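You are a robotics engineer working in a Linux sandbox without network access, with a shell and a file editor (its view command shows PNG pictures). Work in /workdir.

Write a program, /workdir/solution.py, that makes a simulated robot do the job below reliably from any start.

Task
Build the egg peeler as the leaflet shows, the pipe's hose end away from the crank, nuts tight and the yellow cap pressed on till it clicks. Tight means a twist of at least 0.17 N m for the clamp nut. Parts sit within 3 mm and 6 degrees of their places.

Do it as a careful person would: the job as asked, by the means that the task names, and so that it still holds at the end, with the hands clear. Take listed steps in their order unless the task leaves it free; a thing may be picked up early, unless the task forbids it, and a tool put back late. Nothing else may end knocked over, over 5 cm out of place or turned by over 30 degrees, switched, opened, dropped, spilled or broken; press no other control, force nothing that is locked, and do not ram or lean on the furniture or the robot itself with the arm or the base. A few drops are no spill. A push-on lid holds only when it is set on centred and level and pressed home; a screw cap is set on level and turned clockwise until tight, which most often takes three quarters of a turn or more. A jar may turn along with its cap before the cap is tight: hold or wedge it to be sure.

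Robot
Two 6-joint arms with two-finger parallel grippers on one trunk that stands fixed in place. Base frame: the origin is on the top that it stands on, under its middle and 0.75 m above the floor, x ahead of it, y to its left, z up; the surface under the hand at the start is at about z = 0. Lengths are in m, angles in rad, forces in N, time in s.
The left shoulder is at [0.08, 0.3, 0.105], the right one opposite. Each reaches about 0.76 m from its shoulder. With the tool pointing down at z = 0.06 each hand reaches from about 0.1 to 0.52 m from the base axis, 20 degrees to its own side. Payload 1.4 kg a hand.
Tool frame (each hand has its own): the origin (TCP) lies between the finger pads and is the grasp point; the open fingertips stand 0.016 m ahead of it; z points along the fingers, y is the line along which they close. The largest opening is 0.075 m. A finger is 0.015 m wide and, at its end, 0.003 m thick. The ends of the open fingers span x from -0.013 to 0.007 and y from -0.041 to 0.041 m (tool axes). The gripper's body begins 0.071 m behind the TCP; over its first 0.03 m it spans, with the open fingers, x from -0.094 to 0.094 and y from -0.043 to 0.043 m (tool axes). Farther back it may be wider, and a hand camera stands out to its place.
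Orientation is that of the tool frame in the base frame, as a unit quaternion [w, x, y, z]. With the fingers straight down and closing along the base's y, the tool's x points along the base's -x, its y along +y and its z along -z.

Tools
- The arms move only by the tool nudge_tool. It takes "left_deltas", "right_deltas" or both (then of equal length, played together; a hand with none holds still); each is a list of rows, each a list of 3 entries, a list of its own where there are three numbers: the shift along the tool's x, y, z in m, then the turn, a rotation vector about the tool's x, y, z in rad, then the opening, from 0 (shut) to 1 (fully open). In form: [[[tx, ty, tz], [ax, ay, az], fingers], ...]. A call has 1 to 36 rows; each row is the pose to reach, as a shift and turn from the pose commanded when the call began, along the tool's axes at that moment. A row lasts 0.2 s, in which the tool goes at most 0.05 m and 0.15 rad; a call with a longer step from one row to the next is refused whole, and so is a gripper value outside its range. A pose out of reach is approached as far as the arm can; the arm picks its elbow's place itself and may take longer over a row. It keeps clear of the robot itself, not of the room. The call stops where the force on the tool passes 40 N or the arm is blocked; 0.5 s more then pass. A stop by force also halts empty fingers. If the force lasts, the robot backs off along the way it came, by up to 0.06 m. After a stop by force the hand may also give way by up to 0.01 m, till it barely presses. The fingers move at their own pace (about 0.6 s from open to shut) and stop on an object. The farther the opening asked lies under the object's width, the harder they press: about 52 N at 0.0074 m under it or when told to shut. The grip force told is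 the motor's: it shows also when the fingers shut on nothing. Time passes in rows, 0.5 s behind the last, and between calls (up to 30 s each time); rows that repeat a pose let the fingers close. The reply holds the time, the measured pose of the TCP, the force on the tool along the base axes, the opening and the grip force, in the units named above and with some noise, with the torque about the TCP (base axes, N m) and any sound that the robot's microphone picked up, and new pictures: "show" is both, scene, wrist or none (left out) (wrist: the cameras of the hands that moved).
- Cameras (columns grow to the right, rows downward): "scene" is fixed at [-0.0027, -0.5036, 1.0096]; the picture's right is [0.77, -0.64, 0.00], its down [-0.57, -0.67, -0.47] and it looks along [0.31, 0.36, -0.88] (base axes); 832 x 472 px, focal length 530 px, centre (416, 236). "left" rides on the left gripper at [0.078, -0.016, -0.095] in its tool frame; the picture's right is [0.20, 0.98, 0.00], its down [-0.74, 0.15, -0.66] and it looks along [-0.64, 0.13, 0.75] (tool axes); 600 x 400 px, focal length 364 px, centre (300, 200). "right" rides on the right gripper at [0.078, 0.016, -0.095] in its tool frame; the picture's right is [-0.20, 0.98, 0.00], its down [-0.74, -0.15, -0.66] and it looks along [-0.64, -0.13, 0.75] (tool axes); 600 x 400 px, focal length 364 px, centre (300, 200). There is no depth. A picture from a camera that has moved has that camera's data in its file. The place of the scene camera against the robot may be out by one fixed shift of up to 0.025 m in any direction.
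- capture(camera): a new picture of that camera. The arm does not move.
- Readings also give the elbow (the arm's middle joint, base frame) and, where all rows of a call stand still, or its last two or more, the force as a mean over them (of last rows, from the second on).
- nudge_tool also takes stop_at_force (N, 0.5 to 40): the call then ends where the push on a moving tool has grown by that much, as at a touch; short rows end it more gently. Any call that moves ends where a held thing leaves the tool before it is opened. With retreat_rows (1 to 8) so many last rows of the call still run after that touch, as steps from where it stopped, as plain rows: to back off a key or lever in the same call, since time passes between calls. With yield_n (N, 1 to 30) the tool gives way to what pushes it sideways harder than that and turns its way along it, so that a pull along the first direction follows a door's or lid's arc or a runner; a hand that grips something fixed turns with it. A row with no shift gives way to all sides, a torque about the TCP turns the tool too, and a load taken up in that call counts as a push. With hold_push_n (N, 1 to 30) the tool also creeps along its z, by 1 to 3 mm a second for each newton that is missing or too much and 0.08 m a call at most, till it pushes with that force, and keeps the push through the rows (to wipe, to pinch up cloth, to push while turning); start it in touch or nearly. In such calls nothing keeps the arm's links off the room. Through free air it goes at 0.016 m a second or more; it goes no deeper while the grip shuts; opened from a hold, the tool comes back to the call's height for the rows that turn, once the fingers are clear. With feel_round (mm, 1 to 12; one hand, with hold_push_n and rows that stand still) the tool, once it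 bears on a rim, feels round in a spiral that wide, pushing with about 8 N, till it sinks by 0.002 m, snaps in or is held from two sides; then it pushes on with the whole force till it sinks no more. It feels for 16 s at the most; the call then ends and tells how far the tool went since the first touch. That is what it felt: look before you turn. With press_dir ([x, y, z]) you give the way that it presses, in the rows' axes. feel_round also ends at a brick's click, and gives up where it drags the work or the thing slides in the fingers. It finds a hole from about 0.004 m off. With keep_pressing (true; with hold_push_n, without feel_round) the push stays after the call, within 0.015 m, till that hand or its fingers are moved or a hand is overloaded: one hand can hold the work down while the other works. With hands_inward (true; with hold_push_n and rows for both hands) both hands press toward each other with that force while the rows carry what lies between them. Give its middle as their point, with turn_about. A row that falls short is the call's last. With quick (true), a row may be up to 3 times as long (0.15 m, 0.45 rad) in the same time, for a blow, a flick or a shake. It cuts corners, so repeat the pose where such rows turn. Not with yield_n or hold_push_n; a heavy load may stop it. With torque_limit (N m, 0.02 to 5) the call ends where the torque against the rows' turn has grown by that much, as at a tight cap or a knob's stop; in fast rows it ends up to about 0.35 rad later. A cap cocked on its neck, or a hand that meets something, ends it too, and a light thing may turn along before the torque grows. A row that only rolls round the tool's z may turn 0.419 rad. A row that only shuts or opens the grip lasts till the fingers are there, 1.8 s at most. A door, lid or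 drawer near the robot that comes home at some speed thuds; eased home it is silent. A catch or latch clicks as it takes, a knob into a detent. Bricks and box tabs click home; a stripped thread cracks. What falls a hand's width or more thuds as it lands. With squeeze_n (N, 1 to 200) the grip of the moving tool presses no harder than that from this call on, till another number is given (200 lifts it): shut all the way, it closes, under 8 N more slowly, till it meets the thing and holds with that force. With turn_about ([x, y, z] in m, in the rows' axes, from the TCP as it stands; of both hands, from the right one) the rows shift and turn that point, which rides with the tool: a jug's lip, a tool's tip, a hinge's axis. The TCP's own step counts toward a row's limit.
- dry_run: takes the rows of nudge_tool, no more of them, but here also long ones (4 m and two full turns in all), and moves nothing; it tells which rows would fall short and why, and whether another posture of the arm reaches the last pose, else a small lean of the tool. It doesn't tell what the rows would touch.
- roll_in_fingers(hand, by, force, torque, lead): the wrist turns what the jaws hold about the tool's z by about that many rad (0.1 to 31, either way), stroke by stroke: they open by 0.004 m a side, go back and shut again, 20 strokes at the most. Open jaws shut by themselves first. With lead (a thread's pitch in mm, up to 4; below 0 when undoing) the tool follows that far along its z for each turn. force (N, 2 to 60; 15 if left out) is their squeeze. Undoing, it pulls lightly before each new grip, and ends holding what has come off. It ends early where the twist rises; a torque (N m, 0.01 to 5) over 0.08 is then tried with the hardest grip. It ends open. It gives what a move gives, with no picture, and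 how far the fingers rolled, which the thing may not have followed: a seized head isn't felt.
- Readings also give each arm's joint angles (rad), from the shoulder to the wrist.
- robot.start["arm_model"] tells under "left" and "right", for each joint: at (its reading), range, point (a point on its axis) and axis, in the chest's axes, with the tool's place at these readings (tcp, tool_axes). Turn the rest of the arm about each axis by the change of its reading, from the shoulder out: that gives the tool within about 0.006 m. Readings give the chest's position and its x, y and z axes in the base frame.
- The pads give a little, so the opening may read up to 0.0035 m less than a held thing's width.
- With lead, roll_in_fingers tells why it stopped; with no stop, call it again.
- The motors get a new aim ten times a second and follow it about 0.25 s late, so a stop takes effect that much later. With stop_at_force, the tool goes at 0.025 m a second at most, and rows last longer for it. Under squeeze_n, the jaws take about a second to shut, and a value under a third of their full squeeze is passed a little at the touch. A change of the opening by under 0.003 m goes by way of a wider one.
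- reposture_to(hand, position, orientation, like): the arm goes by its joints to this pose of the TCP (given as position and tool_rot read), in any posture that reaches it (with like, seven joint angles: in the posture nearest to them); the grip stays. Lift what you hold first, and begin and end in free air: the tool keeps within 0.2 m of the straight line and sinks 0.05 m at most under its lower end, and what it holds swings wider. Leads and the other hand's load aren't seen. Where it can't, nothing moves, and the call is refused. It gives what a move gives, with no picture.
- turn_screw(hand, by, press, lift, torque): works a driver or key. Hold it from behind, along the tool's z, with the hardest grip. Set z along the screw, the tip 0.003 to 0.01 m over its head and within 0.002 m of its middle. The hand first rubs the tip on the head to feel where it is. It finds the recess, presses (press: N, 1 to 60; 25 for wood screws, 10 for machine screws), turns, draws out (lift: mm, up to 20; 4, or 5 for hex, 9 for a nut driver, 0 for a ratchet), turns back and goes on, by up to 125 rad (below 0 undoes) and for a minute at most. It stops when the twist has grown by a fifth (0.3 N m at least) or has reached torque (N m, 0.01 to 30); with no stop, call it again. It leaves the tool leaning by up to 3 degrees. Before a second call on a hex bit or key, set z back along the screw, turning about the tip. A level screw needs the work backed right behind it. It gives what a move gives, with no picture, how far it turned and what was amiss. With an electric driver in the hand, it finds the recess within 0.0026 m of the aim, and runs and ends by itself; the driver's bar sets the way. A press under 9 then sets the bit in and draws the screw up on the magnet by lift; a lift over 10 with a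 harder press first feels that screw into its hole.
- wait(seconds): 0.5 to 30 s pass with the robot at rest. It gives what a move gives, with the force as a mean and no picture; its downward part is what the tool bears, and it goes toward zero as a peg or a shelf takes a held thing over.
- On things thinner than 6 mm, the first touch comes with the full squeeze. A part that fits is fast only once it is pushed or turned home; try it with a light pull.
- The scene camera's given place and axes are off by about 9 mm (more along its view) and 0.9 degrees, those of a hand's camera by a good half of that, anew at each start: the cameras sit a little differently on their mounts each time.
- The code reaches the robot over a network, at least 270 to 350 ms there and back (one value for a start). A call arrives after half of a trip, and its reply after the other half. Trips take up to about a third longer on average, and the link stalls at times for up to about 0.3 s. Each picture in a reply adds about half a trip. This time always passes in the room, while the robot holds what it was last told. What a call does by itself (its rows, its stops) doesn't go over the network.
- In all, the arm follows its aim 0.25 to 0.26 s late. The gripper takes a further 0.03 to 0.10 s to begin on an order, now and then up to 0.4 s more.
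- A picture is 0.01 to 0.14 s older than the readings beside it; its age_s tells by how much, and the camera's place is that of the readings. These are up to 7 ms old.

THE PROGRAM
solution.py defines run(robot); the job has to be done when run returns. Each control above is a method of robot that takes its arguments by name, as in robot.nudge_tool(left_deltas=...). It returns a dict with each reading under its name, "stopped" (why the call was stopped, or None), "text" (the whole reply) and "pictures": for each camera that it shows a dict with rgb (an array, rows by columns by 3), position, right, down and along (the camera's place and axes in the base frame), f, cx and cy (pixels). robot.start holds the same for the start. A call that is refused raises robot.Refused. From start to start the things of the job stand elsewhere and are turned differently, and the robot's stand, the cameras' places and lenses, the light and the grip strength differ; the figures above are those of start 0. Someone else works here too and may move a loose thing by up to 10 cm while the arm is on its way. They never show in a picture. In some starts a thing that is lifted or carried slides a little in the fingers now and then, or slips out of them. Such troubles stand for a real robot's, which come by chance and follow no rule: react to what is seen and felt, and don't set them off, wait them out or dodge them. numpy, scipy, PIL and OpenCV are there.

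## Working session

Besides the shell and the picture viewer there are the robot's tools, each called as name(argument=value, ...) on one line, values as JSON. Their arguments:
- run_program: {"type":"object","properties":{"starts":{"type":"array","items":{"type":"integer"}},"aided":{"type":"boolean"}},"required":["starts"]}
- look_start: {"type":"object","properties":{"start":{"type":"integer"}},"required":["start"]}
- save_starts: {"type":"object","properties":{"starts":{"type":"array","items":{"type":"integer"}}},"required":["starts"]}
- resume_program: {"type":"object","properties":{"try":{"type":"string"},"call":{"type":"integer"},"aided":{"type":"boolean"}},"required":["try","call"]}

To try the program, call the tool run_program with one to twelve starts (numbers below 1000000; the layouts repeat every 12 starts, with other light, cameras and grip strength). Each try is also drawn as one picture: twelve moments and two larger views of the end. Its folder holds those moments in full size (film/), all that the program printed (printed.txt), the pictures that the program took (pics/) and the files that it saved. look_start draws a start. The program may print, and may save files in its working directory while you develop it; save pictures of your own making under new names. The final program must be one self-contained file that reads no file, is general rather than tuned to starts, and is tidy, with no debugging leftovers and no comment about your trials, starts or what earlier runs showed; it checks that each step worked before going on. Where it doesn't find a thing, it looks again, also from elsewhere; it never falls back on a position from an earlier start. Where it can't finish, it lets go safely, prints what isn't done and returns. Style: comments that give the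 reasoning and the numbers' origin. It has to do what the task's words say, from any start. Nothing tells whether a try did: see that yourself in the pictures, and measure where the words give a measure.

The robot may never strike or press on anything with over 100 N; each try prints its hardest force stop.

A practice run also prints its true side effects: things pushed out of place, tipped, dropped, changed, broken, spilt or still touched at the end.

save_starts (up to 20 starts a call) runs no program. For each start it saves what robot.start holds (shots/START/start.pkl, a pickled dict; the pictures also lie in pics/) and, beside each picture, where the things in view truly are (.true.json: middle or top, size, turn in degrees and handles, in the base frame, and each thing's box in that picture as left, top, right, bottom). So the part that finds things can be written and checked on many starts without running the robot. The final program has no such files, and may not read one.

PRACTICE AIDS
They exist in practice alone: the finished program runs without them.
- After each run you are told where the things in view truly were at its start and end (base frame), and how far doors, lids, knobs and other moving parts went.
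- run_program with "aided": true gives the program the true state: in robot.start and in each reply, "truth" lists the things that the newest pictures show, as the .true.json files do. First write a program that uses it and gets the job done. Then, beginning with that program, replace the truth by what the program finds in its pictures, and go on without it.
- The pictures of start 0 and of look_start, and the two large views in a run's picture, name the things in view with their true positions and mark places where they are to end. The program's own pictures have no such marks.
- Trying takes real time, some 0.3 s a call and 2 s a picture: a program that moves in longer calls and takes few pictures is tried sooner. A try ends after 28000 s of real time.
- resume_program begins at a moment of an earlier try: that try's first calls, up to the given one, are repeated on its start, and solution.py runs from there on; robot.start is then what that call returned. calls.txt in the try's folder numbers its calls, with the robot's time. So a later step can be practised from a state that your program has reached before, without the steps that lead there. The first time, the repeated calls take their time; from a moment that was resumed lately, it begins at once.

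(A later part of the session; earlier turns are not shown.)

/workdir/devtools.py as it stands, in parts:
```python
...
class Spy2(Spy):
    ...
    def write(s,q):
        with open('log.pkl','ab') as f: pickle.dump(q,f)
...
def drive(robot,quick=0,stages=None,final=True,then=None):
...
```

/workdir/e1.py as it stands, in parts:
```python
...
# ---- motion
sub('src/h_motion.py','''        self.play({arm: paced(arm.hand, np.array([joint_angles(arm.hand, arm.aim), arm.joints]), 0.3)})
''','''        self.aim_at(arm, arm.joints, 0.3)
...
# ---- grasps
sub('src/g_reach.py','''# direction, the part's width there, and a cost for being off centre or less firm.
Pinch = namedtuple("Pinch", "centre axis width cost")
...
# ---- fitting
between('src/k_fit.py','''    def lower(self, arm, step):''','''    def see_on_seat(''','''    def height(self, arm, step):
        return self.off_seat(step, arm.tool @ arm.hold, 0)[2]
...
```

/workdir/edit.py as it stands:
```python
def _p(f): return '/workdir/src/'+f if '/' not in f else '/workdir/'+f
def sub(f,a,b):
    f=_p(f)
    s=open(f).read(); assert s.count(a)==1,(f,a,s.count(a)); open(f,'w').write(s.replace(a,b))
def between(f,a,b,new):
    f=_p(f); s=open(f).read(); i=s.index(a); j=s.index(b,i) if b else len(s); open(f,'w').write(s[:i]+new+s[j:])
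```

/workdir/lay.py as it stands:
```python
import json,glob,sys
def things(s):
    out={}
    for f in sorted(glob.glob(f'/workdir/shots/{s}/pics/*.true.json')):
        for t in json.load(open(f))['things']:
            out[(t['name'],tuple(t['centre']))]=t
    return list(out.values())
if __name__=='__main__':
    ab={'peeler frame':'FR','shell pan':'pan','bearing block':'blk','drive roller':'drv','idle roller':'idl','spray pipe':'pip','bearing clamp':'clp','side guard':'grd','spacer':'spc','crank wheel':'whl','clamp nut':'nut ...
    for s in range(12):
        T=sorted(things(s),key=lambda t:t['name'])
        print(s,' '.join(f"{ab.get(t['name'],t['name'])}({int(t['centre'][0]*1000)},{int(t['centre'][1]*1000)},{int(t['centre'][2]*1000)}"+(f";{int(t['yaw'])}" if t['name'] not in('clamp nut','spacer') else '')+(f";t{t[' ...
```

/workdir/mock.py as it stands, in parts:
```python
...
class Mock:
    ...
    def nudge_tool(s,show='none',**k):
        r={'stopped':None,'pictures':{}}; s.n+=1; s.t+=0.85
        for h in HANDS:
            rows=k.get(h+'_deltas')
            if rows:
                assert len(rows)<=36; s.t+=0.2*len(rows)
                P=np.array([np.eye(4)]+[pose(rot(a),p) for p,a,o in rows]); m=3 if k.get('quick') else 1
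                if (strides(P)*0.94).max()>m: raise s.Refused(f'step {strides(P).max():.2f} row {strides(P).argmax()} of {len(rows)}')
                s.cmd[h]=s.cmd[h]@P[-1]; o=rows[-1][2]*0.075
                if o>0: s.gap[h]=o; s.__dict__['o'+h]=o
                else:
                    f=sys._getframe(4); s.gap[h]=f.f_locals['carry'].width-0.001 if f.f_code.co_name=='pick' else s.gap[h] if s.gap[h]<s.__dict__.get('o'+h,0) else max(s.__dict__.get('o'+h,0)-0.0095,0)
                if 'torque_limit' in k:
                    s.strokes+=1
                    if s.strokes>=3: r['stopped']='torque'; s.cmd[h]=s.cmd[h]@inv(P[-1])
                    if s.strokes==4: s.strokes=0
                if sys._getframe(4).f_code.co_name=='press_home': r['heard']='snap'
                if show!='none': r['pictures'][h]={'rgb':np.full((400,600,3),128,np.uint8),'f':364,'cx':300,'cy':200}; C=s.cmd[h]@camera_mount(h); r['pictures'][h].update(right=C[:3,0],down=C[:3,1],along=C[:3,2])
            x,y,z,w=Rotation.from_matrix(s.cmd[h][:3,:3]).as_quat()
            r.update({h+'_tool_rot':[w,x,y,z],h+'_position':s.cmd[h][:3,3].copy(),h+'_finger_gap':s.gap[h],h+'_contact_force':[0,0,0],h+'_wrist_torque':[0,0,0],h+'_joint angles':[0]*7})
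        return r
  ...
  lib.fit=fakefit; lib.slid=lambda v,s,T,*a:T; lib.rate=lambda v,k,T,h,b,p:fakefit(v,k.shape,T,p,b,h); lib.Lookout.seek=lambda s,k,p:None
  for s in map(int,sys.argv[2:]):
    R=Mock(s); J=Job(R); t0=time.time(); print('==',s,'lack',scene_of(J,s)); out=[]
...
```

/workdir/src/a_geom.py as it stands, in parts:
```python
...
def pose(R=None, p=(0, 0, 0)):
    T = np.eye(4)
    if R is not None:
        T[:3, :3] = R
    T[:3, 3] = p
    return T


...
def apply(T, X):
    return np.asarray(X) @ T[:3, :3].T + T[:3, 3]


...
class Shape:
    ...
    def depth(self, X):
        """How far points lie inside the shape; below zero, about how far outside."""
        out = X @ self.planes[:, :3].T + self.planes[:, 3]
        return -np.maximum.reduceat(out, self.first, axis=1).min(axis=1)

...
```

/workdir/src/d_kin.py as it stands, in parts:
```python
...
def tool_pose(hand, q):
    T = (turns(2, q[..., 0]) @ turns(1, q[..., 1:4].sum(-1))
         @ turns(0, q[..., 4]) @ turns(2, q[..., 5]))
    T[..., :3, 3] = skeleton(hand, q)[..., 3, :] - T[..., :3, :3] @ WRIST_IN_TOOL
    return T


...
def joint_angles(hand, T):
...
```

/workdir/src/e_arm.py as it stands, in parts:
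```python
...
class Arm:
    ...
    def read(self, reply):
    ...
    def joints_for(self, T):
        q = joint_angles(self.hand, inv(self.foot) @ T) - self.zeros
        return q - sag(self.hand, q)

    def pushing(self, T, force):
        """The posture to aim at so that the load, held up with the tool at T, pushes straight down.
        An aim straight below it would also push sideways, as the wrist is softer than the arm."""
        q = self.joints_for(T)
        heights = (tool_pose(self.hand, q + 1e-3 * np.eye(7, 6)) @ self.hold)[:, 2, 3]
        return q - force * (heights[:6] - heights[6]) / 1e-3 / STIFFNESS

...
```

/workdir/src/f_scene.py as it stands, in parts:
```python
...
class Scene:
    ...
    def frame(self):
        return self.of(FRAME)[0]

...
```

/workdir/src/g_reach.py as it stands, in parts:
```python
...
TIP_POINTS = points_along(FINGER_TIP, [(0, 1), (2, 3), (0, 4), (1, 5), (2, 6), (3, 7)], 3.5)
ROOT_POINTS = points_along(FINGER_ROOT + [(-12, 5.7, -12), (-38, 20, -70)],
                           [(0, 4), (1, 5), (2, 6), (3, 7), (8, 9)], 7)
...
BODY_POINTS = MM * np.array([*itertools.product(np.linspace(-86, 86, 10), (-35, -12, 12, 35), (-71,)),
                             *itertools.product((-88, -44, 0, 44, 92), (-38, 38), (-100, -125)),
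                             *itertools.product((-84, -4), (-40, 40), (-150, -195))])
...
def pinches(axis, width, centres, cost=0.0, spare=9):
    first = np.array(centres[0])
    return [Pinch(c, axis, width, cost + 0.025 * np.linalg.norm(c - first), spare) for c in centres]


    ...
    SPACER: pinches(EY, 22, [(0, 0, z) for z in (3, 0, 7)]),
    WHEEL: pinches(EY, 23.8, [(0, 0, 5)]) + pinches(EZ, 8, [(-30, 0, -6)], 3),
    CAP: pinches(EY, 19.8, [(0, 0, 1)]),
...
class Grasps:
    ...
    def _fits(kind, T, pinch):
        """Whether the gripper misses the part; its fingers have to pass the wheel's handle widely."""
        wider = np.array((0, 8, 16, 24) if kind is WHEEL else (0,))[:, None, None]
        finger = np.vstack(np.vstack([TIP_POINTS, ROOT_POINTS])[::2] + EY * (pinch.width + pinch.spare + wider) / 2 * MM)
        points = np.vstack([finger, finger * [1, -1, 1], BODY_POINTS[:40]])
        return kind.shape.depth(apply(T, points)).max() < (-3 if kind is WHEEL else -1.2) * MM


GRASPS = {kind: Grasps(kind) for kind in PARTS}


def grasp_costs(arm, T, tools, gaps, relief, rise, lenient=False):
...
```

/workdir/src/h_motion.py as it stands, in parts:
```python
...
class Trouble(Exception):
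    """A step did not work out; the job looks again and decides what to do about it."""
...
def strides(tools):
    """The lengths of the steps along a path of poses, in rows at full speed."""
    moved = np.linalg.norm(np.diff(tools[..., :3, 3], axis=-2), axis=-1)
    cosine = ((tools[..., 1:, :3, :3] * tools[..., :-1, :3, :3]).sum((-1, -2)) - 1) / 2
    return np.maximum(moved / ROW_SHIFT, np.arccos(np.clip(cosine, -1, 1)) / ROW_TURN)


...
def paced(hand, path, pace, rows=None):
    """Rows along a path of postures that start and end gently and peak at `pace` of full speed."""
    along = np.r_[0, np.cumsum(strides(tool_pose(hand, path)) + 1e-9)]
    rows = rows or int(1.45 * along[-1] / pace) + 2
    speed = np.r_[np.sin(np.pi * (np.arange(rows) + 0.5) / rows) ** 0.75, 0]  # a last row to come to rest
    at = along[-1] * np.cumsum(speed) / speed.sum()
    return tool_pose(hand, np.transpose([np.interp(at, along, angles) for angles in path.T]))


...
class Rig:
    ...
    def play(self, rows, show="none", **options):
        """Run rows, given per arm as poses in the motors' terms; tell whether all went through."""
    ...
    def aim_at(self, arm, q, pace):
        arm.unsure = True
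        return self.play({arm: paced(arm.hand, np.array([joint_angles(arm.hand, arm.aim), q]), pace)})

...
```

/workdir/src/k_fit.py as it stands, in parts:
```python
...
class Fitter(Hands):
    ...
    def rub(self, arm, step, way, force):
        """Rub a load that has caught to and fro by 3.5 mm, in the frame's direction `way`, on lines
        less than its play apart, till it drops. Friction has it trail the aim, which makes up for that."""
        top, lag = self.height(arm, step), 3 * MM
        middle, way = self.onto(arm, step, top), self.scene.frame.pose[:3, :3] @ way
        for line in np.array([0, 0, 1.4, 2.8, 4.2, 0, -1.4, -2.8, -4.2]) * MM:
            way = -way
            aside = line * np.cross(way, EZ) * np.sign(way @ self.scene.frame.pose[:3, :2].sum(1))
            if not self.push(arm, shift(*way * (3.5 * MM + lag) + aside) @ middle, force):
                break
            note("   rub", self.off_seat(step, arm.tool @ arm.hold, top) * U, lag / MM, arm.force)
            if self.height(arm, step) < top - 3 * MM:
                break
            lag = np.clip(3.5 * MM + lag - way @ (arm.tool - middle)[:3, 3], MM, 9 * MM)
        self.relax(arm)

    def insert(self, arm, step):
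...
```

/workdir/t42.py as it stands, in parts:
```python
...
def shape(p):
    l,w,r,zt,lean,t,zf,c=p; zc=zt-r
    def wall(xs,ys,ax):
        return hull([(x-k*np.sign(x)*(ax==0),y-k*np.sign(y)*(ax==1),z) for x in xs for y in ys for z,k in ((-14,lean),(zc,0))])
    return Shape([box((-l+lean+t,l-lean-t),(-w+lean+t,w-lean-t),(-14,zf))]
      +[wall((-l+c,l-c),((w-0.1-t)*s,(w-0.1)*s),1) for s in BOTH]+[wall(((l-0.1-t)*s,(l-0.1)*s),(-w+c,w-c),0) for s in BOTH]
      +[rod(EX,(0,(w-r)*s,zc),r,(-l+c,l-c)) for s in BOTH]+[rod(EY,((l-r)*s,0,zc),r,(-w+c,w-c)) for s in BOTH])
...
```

```bash
cd /workdir && python - <<'EOF'
from edit import *
sub('k_fit.py','''        for line in np.array([0, 0, 1.4, 2.8, 4.2, 0, -1.4, -2.8, -4.2]) * MM:
            way = -way
            aside = line * np.cross(way, EZ) * np.sign(way @ self.scene.frame.pose[:3, :2].sum(1))
''','''        for aside in np.outer([0, 0, 1.4, 2.8, 4.2, 0, -1.4, -2.8, -4.2], np.cross(way, EZ)) * MM:
            way = -way
''')
s=open('mock.py').read()
s=s.replace("if sys._getframe(4).f_code.co_name=='press_home': r['heard']='snap'","if any(f.name=='press_home' for f in traceback.extract_stack()): r['heard']='snap'")
open('mock.py','w').write(s)
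EOF
python - <<'EOF'
import sys; sys.path.insert(0,'/workdir')
from lib import *
for k,g in GRASPS.items(): print(k.name,g.tools.shape,{round(w*1000,1):int((abs(g.width-w)<1e-9).sum()) for w in set(g.width)})
EOF
```

```text
shell pan (994, 2, 4, 4) {np.float64(54.0): 994}
bearing block (1760, 2, 4, 4) {np.float64(17.9): 1722, np.float64(16.6): 38}
drive roller (928, 24, 4, 4) {np.float64(24.0): 928}
idle roller (934, 24, 4, 4) {np.float64(24.0): 934}
bearing clamp (1054, 2, 4, 4) {np.float64(22.6): 446, np.float64(7.7): 268, np.float64(8.3): 124, np.float64(17.8): 216}
clamp nut (432, 48, 4, 4) {np.float64(22.8): 216, np.float64(14.0): 216}
side guard (1676, 4, 4, 4) {np.float64(41.6): 596, np.float64(3.8): 1080}
spacer (648, 48, 4, 4) {np.float64(22.0): 648}
crank wheel (1251, 1, 4, 4) {np.float64(8.0): 1251}
spindle cap (216, 24, 4, 4) {np.float64(19.8): 216}
spray pipe (1080, 24, 4, 4) {np.float64(12.0): 1080}
```

```bash
cd /workdir && (python mock.py q 0 1 2 3 4 5 > o1.txt 2>&1 & python mock.py q 6 7 8 9 10 11 > o2.txt 2>&1; wait); cat o1.txt o2.txt
```

```text
Still running in the background as job /tmp/bash_jobs.1000/cd57d57b1920 (pid 5167).
```

```bash
cd /workdir && cat o1.txt o2.txt; kill -- -$(cat /tmp/bash_jobs.1000/cd57d57b1920/pid); cat src/b_models.py
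```

```text
== 0 lack ['spindle cap']
panL1 !the shell pan does not go onto its seat panL6 bloL0 bloL7> bloL3 !the bearing block does not go onto its seat bloL11 !the bearing block does not go onto its seat bloL14> bloR6 !the bearing block does not go onto its seat bloR13 !the bearing block does not go onto its seat bloR21 !the bearing block does not go onto its seat bloL24 !the bearing block does not go onto its seat bloR28 !the bearing block does not go onto its seat bloL31 !the bearing block does not go onto its seat bloR36 !the bearing block does not go onto its seat bloL37 !the bearing block does not go onto its seat bloR43 !the bearing block does not go onto its seat bloL43 !the bearing block does not go onto its seat bloL49 !the bearing block does not go onto its seat FAIL rolL1 rolL6 claR1 !the bearing clamp does not go onto its seat claR2 !the bearing clamp does not go onto its seat claR3 !the bearing clamp does not go onto its seat claL2 !the bearing clamp does not go onto its seat claL3 !the bearing clamp does not go onto its seat claR4 !the bearing clamp does not go onto its seat claR4 !the bearing clamp does not go onto its seat claR5 !the bearing clamp does not go onto its seat claR6 !the bearing clamp does not go onto its seat claL6 !the bearing clamp does not go onto its seat claL4 !the bearing clamp does not go onto its seat claL6 claR5> claL2 !the bearing clamp does not go onto its seat claL7 !the bearing clamp does not go onto its seat claL8 !the bearing clamp does not go onto its seat FAIL nutR2 !the clamp nut does not go onto its seat nutR2 !the clamp nut does not go onto its seat nutL2 !the clamp nut does not go onto its seat nutL3 !the clamp nut does not go onto its seat nutL2 !the clamp nut does not go onto its seat nutR4 !the clamp nut does not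 go onto its seat nutL3 !the clamp nut does not go onto its seat nutL4 !the clamp nut does not go onto its seat nutL4 tl135.0 nutR5 !the clamp nut does not go onto its seat nutR5 !the clamp nut does not go onto its seat nutR5 tr135.0 nutR5 !the clamp nut does not go onto its seat nutR6 !the clamp nut does not go onto its seat nutR4 !the clamp nut does not go onto its seat nutL6 !the clamp nut does not go onto its seat nutL7 !the clamp nut does not go onto its seat nutL7 !the clamp nut does not go onto its seat nutL7 !the clamp nut does not go onto its seat nutL7 !the clamp nut does not go onto its seat nutR7 !the clamp nut does not go onto its seat nutR5 !the clamp nut does not go onto its seat nutR8 !the clamp nut does not go onto its seat nutL7 !the clamp nut does not go onto its seat FAIL guaR1 !the side guard does not go onto its seat guaR6 !the side guard does not go onto its seat guaL7 !the side guard does not go onto its seat guaL4 guaR5> guaL2 !the side guard does not go onto its seat guaL5 !the side guard does not go onto its seat guaL7 !the side guard does not go onto its seat guaR12 !the side guard does not go onto its seat guaL14 !the side guard does not go onto its seat guaL16 !the side guard does not go onto its seat guaR18 !the side guard does not go onto its seat guaL18 !the side guard does not go onto its seat guaR23 !the side guard does not go onto its seat guaL24 !the side guard does not go onto its seat guaL26 spaR0 !the spacer does not go onto its seat spaR0 !the spacer does not go onto its seat spaR0 !the spacer does not go onto its seat spaR1 !the spacer does not go onto its seat spaR2 !the spacer does not go onto its seat spaR2 !the spacer does not go onto its seat spaR2 !the spacer does not go onto its seat spaR3 !the spacer does not go onto its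 seat spaR3 !the spacer does not go onto its seat spaR4 !the spacer does not go onto its seat spaR5 !the spacer does not go onto its seat spaR6 !the spacer does not go onto its seat FAIL !no hand can take the crank wheel !no crank wheel is to be seen FAIL capL1 pipL2 !the spray pipe does not go onto its seat pipL5 !the spray pipe does not go onto its seat pipL6 !the spray pipe does not go onto its seat pipL7 !the spray pipe does not go onto its seat pipL7 | t 11043 calls 6174 cpu 421
== 1 lack []
panL5 bloL0 bloR2 !the bearing block does not go onto its seat bloR3 !the bearing block does not go onto its seat bloR5 rolL0 rolL8 claR1 claR5 !the bearing clamp does not go onto its seat claR7 !the bearing clamp does not go onto its seat claR8 !the bearing clamp does not go onto its seat claR11> claL0 nutL2 !the clamp nut does not go onto its seat nutL2 tl135.0 nutR2 !the clamp nut does not go onto its seat nutR2 !the clamp nut does not go onto its seat nutR2 !the clamp nut does not go onto its seat nutR2 tl127.5 nutL3 tl90.0 nutL4 !the clamp nut does not go onto its seat nutR5 !the clamp nut does not go onto its seat nutL7 !the clamp nut does not go onto its seat nutR7 !the clamp nut does not go onto its seat nutR8 !the clamp nut does not go onto its seat nutR9 !the clamp nut does not go onto its seat nutR10 tr75.0 guaR0 guaR1 !the side guard does not go onto its seat guaR5 !the side guard does not go onto its seat guaR8 !the side guard does not go onto its seat guaR8> guaL0 spaR0 !no hand can take the crank wheel !no crank wheel is to be seen FAIL capR2 !the spindle cap does not go onto its seat capR2 !the spindle cap does not go onto its seat capR3 !the spindle cap does not go onto its seat capR4 !the spindle cap does not go onto its seat capR4 !the spindle cap does not go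 onto its seat capR5 !the spindle cap does not go onto its seat capR5 pipL0 !the spray pipe does not go onto its seat pipL2 | t 4134 calls 2324 cpu 130
== 6 lack ['clamp nut', 'spindle cap']
Traceback (most recent call last):
  File "/workdir/mock.py", line 64, in <module>
    try: J.build(steps)
         ~~~~~~~^^^^^^^
  File "/tmp/all_1000.py", line 2443, in build
    self.advance([step for step in steps if step not in self.done])
    ~~~~~~~~~~~~^^^^^^^^^^^^^^^^^^^^^^^^^^^^^^^^^^^^^^^^^^^^^^^^^^^
  File "/tmp/all_1000.py", line 2388, in advance
    self.insert(carry.arm, step)
    ~~~~~~~~~~~^^^^^^^^^^^^^^^^^
  File "/tmp/all_1000.py", line 2231, in insert
    if self.lower(arm, step):
       ~~~~~~~~~~^^^^^^^^^^^
  File "/tmp/all_1000.py", line 2206, in lower
    self.push(arm, self.along_guide(arm, step, step.release), 3.5)
    ~~~~~~~~~^^^^^^^^^^^^^^^^^^^^^^^^^^^^^^^^^^^^^^^^^^^^^^^^^^^^^
  File "/tmp/all_1000.py", line 1517, in push
    return self.aim_at(arm, arm.pushing(T, force), 0.18)
           ~~~~~~~~~~~^^^^^^^^^^^^^^^^^^^^^^^^^^^^^^^^^^
  File "/tmp/all_1000.py", line 1514, in aim_at
    return self.play({arm: paced(arm.hand, np.array([joint_angles(arm.hand, arm.aim), q]), pace)})
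                           ~~~~~^^^^^^^^^^^^^^^^^^^^^^^^^^^^^^^^^^^^^^^^^^^^^^^^^^^^^^^^^^^^^^^^
  File "/tmp/all_1000.py", line 1426, in paced
    rows = rows or int(1.45 * along[-1] / pace) + 2
                   ~~~^^^^^^^^^^^^^^^^^^^^^^^^^
ValueError: cannot convert float NaN to integer


# ---------------------------------------------------------------- the kit
# Sizes are in mm, measured on the parts. The frame's origin is on the table under the middle
# of its plate, with x toward the crank; most other origins are at the part's middle.

PIERS, STUD_Y, ROLLER_Y, GUARD_Y, SPINDLE_XY = (-125, 45), 47, 13, 35, (113, -13)
PLATE_TOP, PIER_TOP, STUD_TOP, SLOT_FLOOR, BOSS_TOP, SPINDLE_TOP = 16, 49.6, 99.6, 60.5, 48, 105.4
BOTH = (-1, 1)


def frame_shape():
    solids = [box((-149.5, 149.5), (-64.5, 64.5), (4, PLATE_TOP)),
              post(*SPINDLE_XY, 10.75, (PLATE_TOP, BOSS_TOP)),
              post(*SPINDLE_XY, 4.9, (BOSS_TOP, SPINDLE_TOP), False)]
    for x, inward in zip(PIERS, (1, -1)):
        solids.append(box((x - 10.5, x + 10.5), (-58.5, 58.5), (PLATE_TOP, PIER_TOP)))
        back, wall, mouth = x + inward * np.array([13.2, 15.45, 27.3])
        for side in BOTH:
            y = side * GUARD_Y
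            solids += [post(x, side * STUD_Y, 2.7, (PIER_TOP, STUD_TOP), False),
                       box((back, mouth), (y - 6.6, y + 6.6), (PLATE_TOP, SLOT_FLOOR)),
                       box((back, wall), (y - 6.6, y + 6.6), (SLOT_FLOOR, 82))]
            solids += [box((wall, mouth), (y + 2.8 * s, y + 6.6 * s), (SLOT_FLOOR, 82)) for s in BOTH]
    return Shape(solids)


def pan_shape():
    def wall(xs, ys):
        return hull([(x - lean * np.sign(x), y - lean * np.sign(y), z)
                     for x in xs for y in ys for z, lean in ((-11, 0.5), (13.6, 0))])
    return Shape([box((-72, 72), (-26.6, 26.6), (-14, -11))]
                 + [wall((-72.5, 72.5), (24.7 * s, 27.1 * s)) for s in BOTH]
                 + [wall((70.1 * s, 72.5 * s), (-27.1, 27.1)) for s in BOTH])


def block_shape():
    bar = (-8.95, 8.95)
    middle = [(-8.3, -4.5), (8.3, -4.5), (8.3, 9.2), (5.7, 13), (-5.7, 13), (-8.3, 9.2)]
    outer = [(47, -4.5), (47, 13), (20.3, 13), (17.7, 9.2), (17.7, -4.5)]
    return Shape([box(bar, (-47, 47), (-13, -4.5)), slab(bar, middle)]
                 + [post(0, STUD_Y * s, 11, (-13, 13)) for s in BOTH]
                 + [slab(bar, [(y * s, z) for y, z in outer]) for s in BOTH],
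                 [bore(0, STUD_Y * s, z, 3.5) for s in BOTH for z in (-13, 13)])


def clamp_shape():
    """Its origin is 20 mm over its underside."""
    prong = [(11.3, 30), (11.3, 44), (8.5, 44), (6.7, 41), (6.7, 30)]
    return Shape([box((-8.9, 8.9), (-47, 47), (-20, -11.7)),
                  box((-3.85, 3.85), (-11.3, 11.3), (-11.7, 30))]
                 + [post(0, STUD_Y * s, 11, (-20, -11.7)) for s in BOTH]
                 + [slab((-3.85, 3.85), [(y * s, z) for y, z in prong]) for s in BOTH],
                 [bore(0, STUD_Y * s, z, 3.35) for s in BOTH for z in (-20, -11.7)])


def shaft(radius, span, painted=True):
    return rod(EX, (0, 0, 0), radius, span, painted)


def roller_shape(driven):
    """Its origin is in the middle of the rubber; the gears are toward +x."""
    solids = [shaft(12, (-73, 73)), shaft(13, (98.2, 106), False),
              shaft(4, (-99.5, 117.6 if driven else 98.2), False)]
    return Shape(solids + [shaft(8.5, (117.6, 127.5), False)] * driven)


def pipe_shape():
    """Its origin is midway between the collars; the hose end is toward -x."""
    return Shape([shaft(6, (-112.1, 93.6)), shaft(6.65, (-123.7, -112.1), False)]
                 + [shaft(9.2, (78 * s - 1.2, 78 * s + 1.2)) for s in BOTH])


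def ring_shape(radius, height, hole):
    return Shape([post(0, 0, radius, (-height / 2, height / 2))],
                 [bore(0, 0, s * height / 2, hole) for s in BOTH])


def wheel_shape():
    """Its origin is on its axis, 10 mm over its underside; the handle is toward +x."""
    return Shape([post(0, 0, 40, (-10, -2)), post(0, 0, 11.9, (-2, 12)),
                  post(31, 0, 6.75, (-2, 30), False)], [bore(0, 0, z, 5.15) for z in (-10, 12)])


def cap_shape():
    return Shape([post(0, 0, 9.9, (-8, 5))])


TRAY_RIM = Shape([box((152, 160), (-125, 125), (8, 29))])


def tray_shape(fittings):
    return Shape([box((-160, 160), (-125, 125), (0, 8)), *TRAY_RIM.solids, *fittings])


def cradles():
    places = [(x, y, 11) for x in (-11, 44) for y in (-73, 97)] + [(101, y, 13) for y in (-73, 50)]
    return [box((x - w, x + w), (y - 4, y + 4), (8, 30), False) for x, y, w in places]


def pegs():
    return ([post(-133, y, 2.5, (8, 17), False) for y in (-90, -30, 30, 90)]
            + [post(-12, 80, 4, (8, 19), False), post(69, -74, 4, (8, 19), False)]
            + [box((x - 8.5, x + 8.5), (y - 4.5, y + 4.5), (8, 20), False) for x in (55, 110) for y in (4, 96)])


def leaflet_shape():
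    """An A3 sheet on a stand, leaning back by 29 degrees; the origin is under its lower edge."""
    return Shape([hull([(x + back, y, z) for x, z in ((0, 2), (147, 267)) for back in (0, 2) for y in (-210, 210)])])


class Kind:
    """A kind of thing. `ups` are the directions of its own that can point up when it lies loose;
    `spin` is the axis about which it is round, `flips` those of half turns that leave it alike.
    `facing` marks furnishings, which are set up with their front toward the robot."""

    def __init__(self, name, shape, colour, count=1, ups=(EZ,), spin=None, flips=(), facing=False):
        self.name, self.shape, self.colour, self.count = name, shape, colour, count
        self.spin, self.facing = spin, facing
        self.twins = [np.eye(4)] + [turn(axis, np.pi) for axis in flips]
        self.radius = np.linalg.norm(shape.corners, axis=1).max()
        self.rests = [pose(swing(up, EZ), (0, 0, -(shape.corners @ unit(up)).min())) for up in ups]

    def nearest(self, T, other):
        """Of the poses that look just like T, the one that is turned least against `other`."""
        options = [T @ twin for twin in self.twins]
        if self.spin is not None:
            options = [pose(swing(other[:3, :3] @ self.spin, A[:3, :3] @ self.spin) @ other[:3, :3], A[:3, 3])
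                       for A in options]
        return max(options, key=lambda A: np.trace(A[:3, :3].T @ other[:3, :3]))

    def rest_like(self, T):
        """The way of lying that T comes nearest to."""
        return min(self.rests, key=lambda rest: min(self.apart(turn(EZ, angle) @ pose(rest[:3, :3]), pose(T[:3, :3]))
                                                    for angle in np.arange(0, 360, 30) * DEG))

    def apart(self, T, other):
        """About how far the points of this kind of thing lie apart in two poses."""
        step = gap_between(self.nearest(T, other), other)
        return np.linalg.norm(step[:3]) + self.radius * np.linalg.norm(step[3:])


FRAME = Kind("frame", frame_shape(), "green")
PAN = Kind("shell pan", pan_shape(), "yellow", 1, (EZ, -EZ, EY), flips=[EZ])
BLOCK = Kind("bearing block", block_shape(), "pale", 2, (EZ, -EZ, EX), flips=[EZ])
DRIVE = Kind("drive roller", roller_shape(True), "orange", spin=EX)
IDLER = Kind("idle roller", roller_shape(False), "blue", spin=EX)
CLAMP = Kind("bearing clamp", clamp_shape(), "pale", 2, (EZ, EX - 0.13 * EZ), flips=[EZ])
NUT = Kind("clamp nut", ring_shape(11.4, 14, 3.1), "dark", 4, (EZ, EX), EZ, [EX])
GUARD = Kind("side guard", Shape([box((-68.6, 68.6), (-1.9, 1.9), (-20.8, 20.8))]), "red", 2,
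             (EZ, EY), flips=[EX, EY, EZ])
SPACER = Kind("spacer", ring_shape(11, 26, 5.4), "pale", 1, (EZ, EX), EZ, [EX])
WHEEL = Kind("crank wheel", wheel_shape(), "teal", 1, (EZ, -EZ - 0.41 * EX))
CAP = Kind("spindle cap", cap_shape(), "yellow", 1, (EZ, EX), EZ)
PIPE = Kind("spray pipe", pipe_shape(), "copper", spin=EX)
PARTS = (PAN, BLOCK, DRIVE, IDLER, CLAMP, NUT, GUARD, SPACER, WHEEL, CAP, PIPE)
TRAY = Kind("tray", tray_shape([]), "wood", 2, facing=True)
FITTED_TRAYS = {"left": tray_shape(cradles()), "right": tray_shape(pegs())}
LEAFLET = Kind("leaflet", leaflet_shape(), "pale", facing=True)
WALL = Shape([box((188, 230), (-700, 700), (0, 500))])  # behind the leaflet, in its axes

# Where the long parts lie on the trays while they are in their cradles and holders (mm).
CRADLED = {DRIVE: [(-11, 12, 26)], IDLER: [(44, 12.5, 26)], PIPE: [(101, -12.7, 28)],
           GUARD: [(55, 50, 31), (110, 50, 31)]}
```

```bash
cd /workdir && cat src/d_kin.py && python - <<'EOF'
from edit import *
between('g_reach.py','''        wider = np.array((0, 8, 16, 24)''','''

GRASPS =''','''        strays = [(x, y, 0) for x in BOTH for y in (0, 4, 8, 12)] if kind is WHEEL else [(0, 0, 0)]
        offsets = (np.array(strays)[:, None] * [2, 1, 0] + EY * (pinch.width + pinch.spare) / 2) * MM
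        finger = np.vstack(np.vstack([TIP_POINTS, ROOT_POINTS])[::2] + offsets)
        points = np.vstack([finger, finger * [1, -1, 1], BODY_POINTS[:40]])
        return kind.shape.depth(apply(T, points)).max() < -1.2 * MM
''')
s=open('mock.py').read()
s=s.replace("  for s in map(int,sys.argv[2:]):","  def _push(s,arm,T,force):\n    if not np.isfinite(arm.pushing(T,force)).all(): print('NANPUSH')\n    return s.aim_at(arm,arm.joints_for(T),0.18)\n  lib.Rig.push=_push\n  for s in map(int,sys.argv[2:]):")
open('mock.py','w').write(s)
EOF
time python - <<'EOF'
import sys; sys.path.insert(0,'/workdir')
from lib import *
for k,g in GRASPS.items(): print(k.name,g.tools.shape,{round(float(w)*1000,1):int((abs(g.width-w)<1e-9).sum()) for w in set(g.width)})
EOF
(timeout 400 python mock.py q 0 1 2 3 4 5 > o1.txt 2>&1 & timeout 400 python mock.py q 6 7 8 9 10 11 > o2.txt 2>&1; wait); cut -c1-700 o1.txt o2.txt
```

```text
# ---------------------------------------------------------------- kinematics

# Link lengths and joint ranges as robot.start["arm_model"] gives them. The six joints are
# counted here as azimuth, shoulder, elbow, wrist pitch, wrist yaw and roll, with signs chosen
# so that both arms share one formula.
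SIDE = {"left": 1, "right": -1}
BASE = {hand: np.array([0.06, 0.3 * side, 0.0]) for hand, side in SIDE.items()}
SHOULDER_OUT, SHOULDER_UP = 0.02, 0.1049
UPPER_ARM = 0.264
FOREARM, FOREARM_BEND = np.hypot(0.06, 0.245), -np.arctan2(0.06, 0.245)
WRIST_LINK = 0.074
WRIST_IN_TOOL = np.array([-0.044, 0.0, -0.1663])
JOINT_LOW = np.array([-2.58, -1.535, 0.035, -1.535, -1.535, -2.059])
JOINT_HIGH = np.array([2.58, 2.059, 3.054, 1.535, 1.535, 2.059])


def skeleton(hand, q):
    """Shoulder, elbow, wrist pitch joint and wrist centre for joint angles q (..., 6)."""
    slopes = np.cumsum(q[..., 1:4], axis=-1) + [0, FOREARM_BEND, 0]
    lengths = np.array([UPPER_ARM, FOREARM, WRIST_LINK])
    none = np.zeros_like(slopes[..., :1])
    out = SHOULDER_OUT + np.cumsum(np.concatenate([none, lengths * np.sin(slopes)], -1), -1)
    up = SHOULDER_UP + np.cumsum(np.concatenate([none, lengths * np.cos(slopes)], -1), -1)
    return BASE[hand] + np.stack([out * np.cos(q[..., :1]), out * np.sin(q[..., :1]), up], -1)


def tool_pose(hand, q):
    T = (turns(2, q[..., 0]) @ turns(1, q[..., 1:4].sum(-1))
         @ turns(0, q[..., 4]) @ turns(2, q[..., 5]))
    T[..., :3, 3] = skeleton(hand, q)[..., 3, :] - T[..., :3, :3] @ WRIST_IN_TOOL
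    return T


def bend_arm(azimuth, out, up, pitch, yaw, roll):
    """Joint angles that put the wrist centre so far out and up; NaN where it is too far."""
    out = out - SHOULDER_OUT - WRIST_LINK * np.sin(pitch)
    up = up - SHOULDER_UP - WRIST_LINK * np.cos(pitch)
    cosine = (out ** 2 + up ** 2 - UPPER_ARM ** 2 - FOREARM ** 2) / (2 * UPPER_ARM * FOREARM)
    bend = np.arccos(np.where(np.abs(cosine) < 1, cosine, np.nan))
    shoulder = np.arctan2(out, up) - np.arctan2(FOREARM * np.sin(bend),
                                                UPPER_ARM + FOREARM * np.cos(bend))
    elbow = bend - FOREARM_BEND
    return np.stack([azimuth, shoulder, elbow, pitch - shoulder - elbow, yaw, roll], -1)


def joint_angles(hand, T):
    wrist = T[..., :3, 3] + T[..., :3, :3] @ WRIST_IN_TOOL - BASE[hand]
    azimuth = np.arctan2(wrist[..., 1], wrist[..., 0])
    R = turns(2, -azimuth) @ T
    return bend_arm(azimuth, np.hypot(wrist[..., 0], wrist[..., 1]), wrist[..., 2],
                    np.arctan2(R[..., 0, 2], R[..., 2, 2]) % (2 * np.pi),
                    -np.arcsin(np.clip(R[..., 1, 2], -1, 1)), np.arctan2(R[..., 1, 0], R[..., 1, 1]))


def joint_room(q):
    """How far the joint nearest to its limit is from it; below zero, out of reach."""
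    return np.nan_to_num(np.minimum(q - JOINT_LOW, JOINT_HIGH - q).min(-1), nan=-1.0)


def ease(q):
    """How far (rad) a posture is from the joints' ends and from a straight elbow."""
    return np.minimum(joint_room(q), np.nan_to_num(q[..., 2] + FOREARM_BEND) - 0.3)


def camera_mount(hand):
    """The hand camera in the tool frame, as the robot's data sheet gives it."""
    s = -SIDE[hand]
    axes = [[-0.2030 * s, -0.7383, -0.6431], [0.9792, -0.1530 * s, -0.1335 * s], [0, -0.6569, 0.7540]]
    return pose(Rotation.from_matrix(axes).as_matrix(), (0.078, 0.016 * s, -0.095))
shell pan (994, 2, 4, 4) {54.0: 994}
bearing block (1760, 2, 4, 4) {17.9: 1722, 16.6: 38}
drive roller (928, 24, 4, 4) {24.0: 928}
idle roller (934, 24, 4, 4) {24.0: 934}
bearing clamp (1054, 2, 4, 4) {22.6: 446, 7.7: 268, 8.3: 124, 17.8: 216}
clamp nut (432, 48, 4, 4) {22.8: 216, 14.0: 216}
side guard (1676, 4, 4, 4) {41.6: 596, 3.8: 1080}
spacer (648, 48, 4, 4) {22.0: 648}
crank wheel (1285, 1, 4, 4) {23.8: 30, 8.0: 1255}
spindle cap (216, 24, 4, 4) {19.8: 216}
spray pipe (1080, 24, 4, 4) {12.0: 1080}
== 0 lack ['spindle cap']
panL1 bloL0 bloL7> bloL3 rolL0 rolL6 claR1 claR3 nutR2 tr135.0 nutR3 tl135.0 nutL3 tr82.5 nutL6 tl105.0 guaR1 guaR4> guaL0 spaR0 wheR7> wheL1 capL1 pipL0 | t 1210 calls 587 cpu 46
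== 1 lack []
panL5 bloL0 bloR2 rolL0 rolL8 claR0 claR5 nutL2 tl90.0 nutR2 tr75.0 nutL2 tl135.0 nutL3 tr135.0 guaR0 guaR1 spaR0 wheR1 capR2 pipL0 | t 1031 calls 519 cpu 31
== 2 lack []
panL0 bloL0 rolL0 rolL5 claL0 claR1 nutL2 tl120.0 nutR2 tl135.0 nutR2 tl90.0 nutL3 tl135.0 guaR1 guaR2 spaR0 wheR7> wheL2 capL1 pipL3 | t 1051 calls 538 cpu 32
== 3 lack ['spindle cap']
panR5 bloR0 bloR1 rolL4> rolR0 rolL5 claR1 nutR2 tr135.0 nutR2 tr135.0 nutR3 tr60.0 nutR6 tr67.5 guaR0 guaR3 spaR2 wheR12> wheL8 capL3 pipL6> pipR2 | t 1155 calls 580 cpu 52
== 4 lack ['clamp nut', 'spindle cap']
panL6> panR2 bloL1 bloL4> bloR0 rolL0 rolL5 claL1 claR3 nutR2 tr135.0 nutL2 tr135.0 nutL2 tl82.5 nutR3 tr67.5 guaR0 guaR3 spaR1 wheR6> wheL2 capL1 pipL1 | t 1179 calls 585 cpu 39
== 5 lack ['spindle cap']
panR5> panR1 bloL0 bloR0 rolL0 rolL8 claR0 claR2 nutR2 tr135.0 nutR2 tr75.0 nutL2 tl90.0 nutR2 tl135.0 guaR0 guaR1 spaR2 wheR1 capR1 pipL2 | t 1074 calls 544 cpu 32
== 6 lack ['clamp nut', 'spindle cap']
panL4> panR0 bloR1 bloL1 rolL1 rolL4 claR1 nutR1 tr135.0 nutR2 tr135.0 nutR2 tl135.0 nutR3 tr135.0 guaR0 spaR2 !no hand can take the crank wheel !no crank wheel is to be seen FAIL capR1 pipL1 | t 1050 calls 509 cpu 35
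== 7 lack ['spindle cap']
panL0 bloL1 bloL2 rolL0 rolL5 claL0 claL1 nutL2 tl135.0 nutL2 tl120.0 nutL3 tl67.5 nutR3 tl105.0 guaL4 guaR4> guaL0 spaL0 wheR5> wheL1 capL1 pipL0 | t 1087 calls 557 cpu 38
== 8 lack ['spindle cap']
panL0 bloL0 bloL2 rolL0 rolL4 claL1 claR2 nutL2 tl135.0 nutL2 tl105.0 nutR2 tl135.0 nutR3 tl90.0 guaL2 guaR2 spaL0 wheR6> wheL2 capL1 pipL2 | t 1071 calls 539 cpu 32
== 9 lack ['clamp nut', 'spindle cap']
panL0 bloL2 bloL3 rolL0 rolL4 claR1 claL3 nutR2 tl135.0 nutL2 tl135.0 nutL2 tl135.0 nutR2 tl90.0 guaR1 spaR0 wheR5 capR1 pipL2 | t 1039 calls 519 cpu 30
== 10 lack []
panL1 bloR0 bloL0 rolL0 rolL8 claL0 claR0 nutR2 tl135.0 nutR2 tr90.0 nutR2 tl135.0 nutR3 tl90.0 guaR0 guaR1 spaL3 wheR1 capR3 pipL5 | t 1057 calls 522 cpu 31
== 11 lack ['spindle cap']
panL1 bloL0 bloL5 rolL0 rolL5 claL0 claL2 nutL2 tl105.0 nutL2 tr97.5 nutR2 tl105.0 nutR7> nutL2 tl127.5 guaR3 guaL4 spaL0 wheR6> wheL1 capL1 pipL0 | t 1134 calls 564 cpu 40
real	0m2.601s
user	0m2.432s
sys	0m0.079s
```

```bash
cd /workdir && python - <<'EOF'
from edit import *
sub('g_reach.py',"for y in (0, 4, 8, 12)]","for y in (0, 3)]")
sub('g_reach.py',"pinches(EY, 23.8, [(0, 0, 5)])","pinches(EY, 23.8, [(0, 0, z) for z in (5, 7, 9)])")
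EOF
python - <<'EOF'
import sys; sys.path.insert(0,'/workdir')
from lib import *
g=GRASPS[WHEEL]; T=g.tools[abs(g.width-0.0238)<1e-6,0]; print(len(T))
import collections
c=collections.Counter((int(round(np.degrees(np.arctan2(t[1,1],t[0,1]))))%180,int(round(np.degrees(np.arccos(-t[2,2]))))) for t in T)
print(sorted(c.items()))
print(FINGER_TIP,FINGER_ROOT)
EOF
(timeout 400 python mock.py q 0 2 3 > o1.txt 2>&1 & timeout 400 python mock.py q 6 7 4 > o2.txt 2>&1; wait); cat o1.txt o2.txt | grep -o 'spa.*'
```

```text
248
[((0, 10), 4), ((0, 20), 2), ((0, 30), 2), ((45, 0), 4), ((45, 10), 7), ((45, 20), 4), ((45, 30), 4), ((45, 40), 3), ((45, 50), 1), ((60, 0), 4), ((60, 10), 7), ((60, 20), 6), ((60, 30), 4), ((60, 40), 3), ((60, 50), 1), ((75, 0), 8), ((75, 10), 14), ((75, 20), 10), ((75, 30), 8), ((75, 40), 6), ((75, 50), 2), ((90, 0), 8), ((90, 10), 14), ((90, 20), 10), ((90, 30), 8), ((90, 40), 6), ((90, 50), 2), ((105, 0), 8), ((105, 10), 14), ((105, 20), 10), ((105, 30), 8), ((105, 40), 6), ((105, 50), 2), ((120, 0), 4), ((120, 10), 7), ((120, 20), 6), ((120, 30), 4), ((120, 40), 3), ((120, 50), 1), ((135, 0), 4), ((135, 10), 7), ((135, 20), 4), ((135, 30), 4), ((135, 40), 3), ((135, 50), 1)]
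[(-7, 0, 14), (5, 0, 16.3), (-7, 2.6, 14), (6, 2.6, 16.3), (-30, 0, -12), (6.2, 0, -12), (-30, 4, -12), (6.2, 7.4, -12)] [(-30, 0, -12), (6.2, 0, -12), (-30, 4, -12), (6.2, 7.4, -12), (-82, 0, -70), (6.4, 0, -70), (-82, 8, -70), (6.4, 32, -70)]
spaR0 wheR2 capL1 pipL0 | t 1156 calls 564 cpu 43
spaR0 wheR2 capL1 pipL3 | t 1019 calls 517 cpu 31
spaR2 wheR5> wheL1 capL3 pipL6> pipR2 | t 1150 calls 578 cpu 52
spaR2 wheR1 capR1 pipL1 | t 1102 calls 537 cpu 33
spaL0 wheR4> wheL1 capL1 pipL0 | t 1087 calls 557 cpu 39
spaR1 wheR2 capL1 pipL1 | t 1127 calls 561 cpu 37
```

```bash
cd /workdir && python - <<'EOF'
from edit import *
sub('g_reach.py',"for y in (0, 3)]","for y in (0, 3, 6)]")
sub('h_motion.py','''        arm.unsure = True
        return self.play({arm: paced(arm.hand, np.array([joint_angles(arm.hand, arm.aim), q]), pace)})''','''        arm.unsure = True
        return self.play({arm: paced(arm.hand, np.array([joint_angles(arm.hand, arm.aim), q]), pace)})''')
sub('h_motion.py','''    along = np.r_[0, np.cumsum(strides(tool_pose(hand, path)) + 1e-9)]
''','''    if not np.isfinite(path).all():
        raise Trouble("a pose is out of reach")
    along = np.r_[0, np.cumsum(strides(tool_pose(hand, path)) + 1e-9)]
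''')
EOF
python - <<'EOF'
import sys; sys.path.insert(0,'/workdir')
from lib import *
g=GRASPS[WHEEL]; T=g.tools[abs(g.width-0.0238)<1e-6,0]; print(len(T))
import collections
c=collections.Counter((int(round(np.degrees(np.arctan2(t[1,1],t[0,1]))))%180) for t in T)
print(sorted(c.items()))
EOF
cat solution.py
```

```text
240
[(45, 23), (60, 25), (75, 48), (90, 48), (105, 48), (120, 25), (135, 23)]
import sys; sys.path.insert(0,'/workdir')
from devtools import *
def run(robot): drive(robot,quick=3.0,stages=[0,1,4,6,7,8,9,10])
```

```bash
cd /workdir && cat > solution.py <<'EOF'
import sys; sys.path.insert(0,'/workdir')
from devtools import *
def run(robot): drive(robot,quick=3.0)
EOF
cp -r src src_old5
```

```text
(no output)
```

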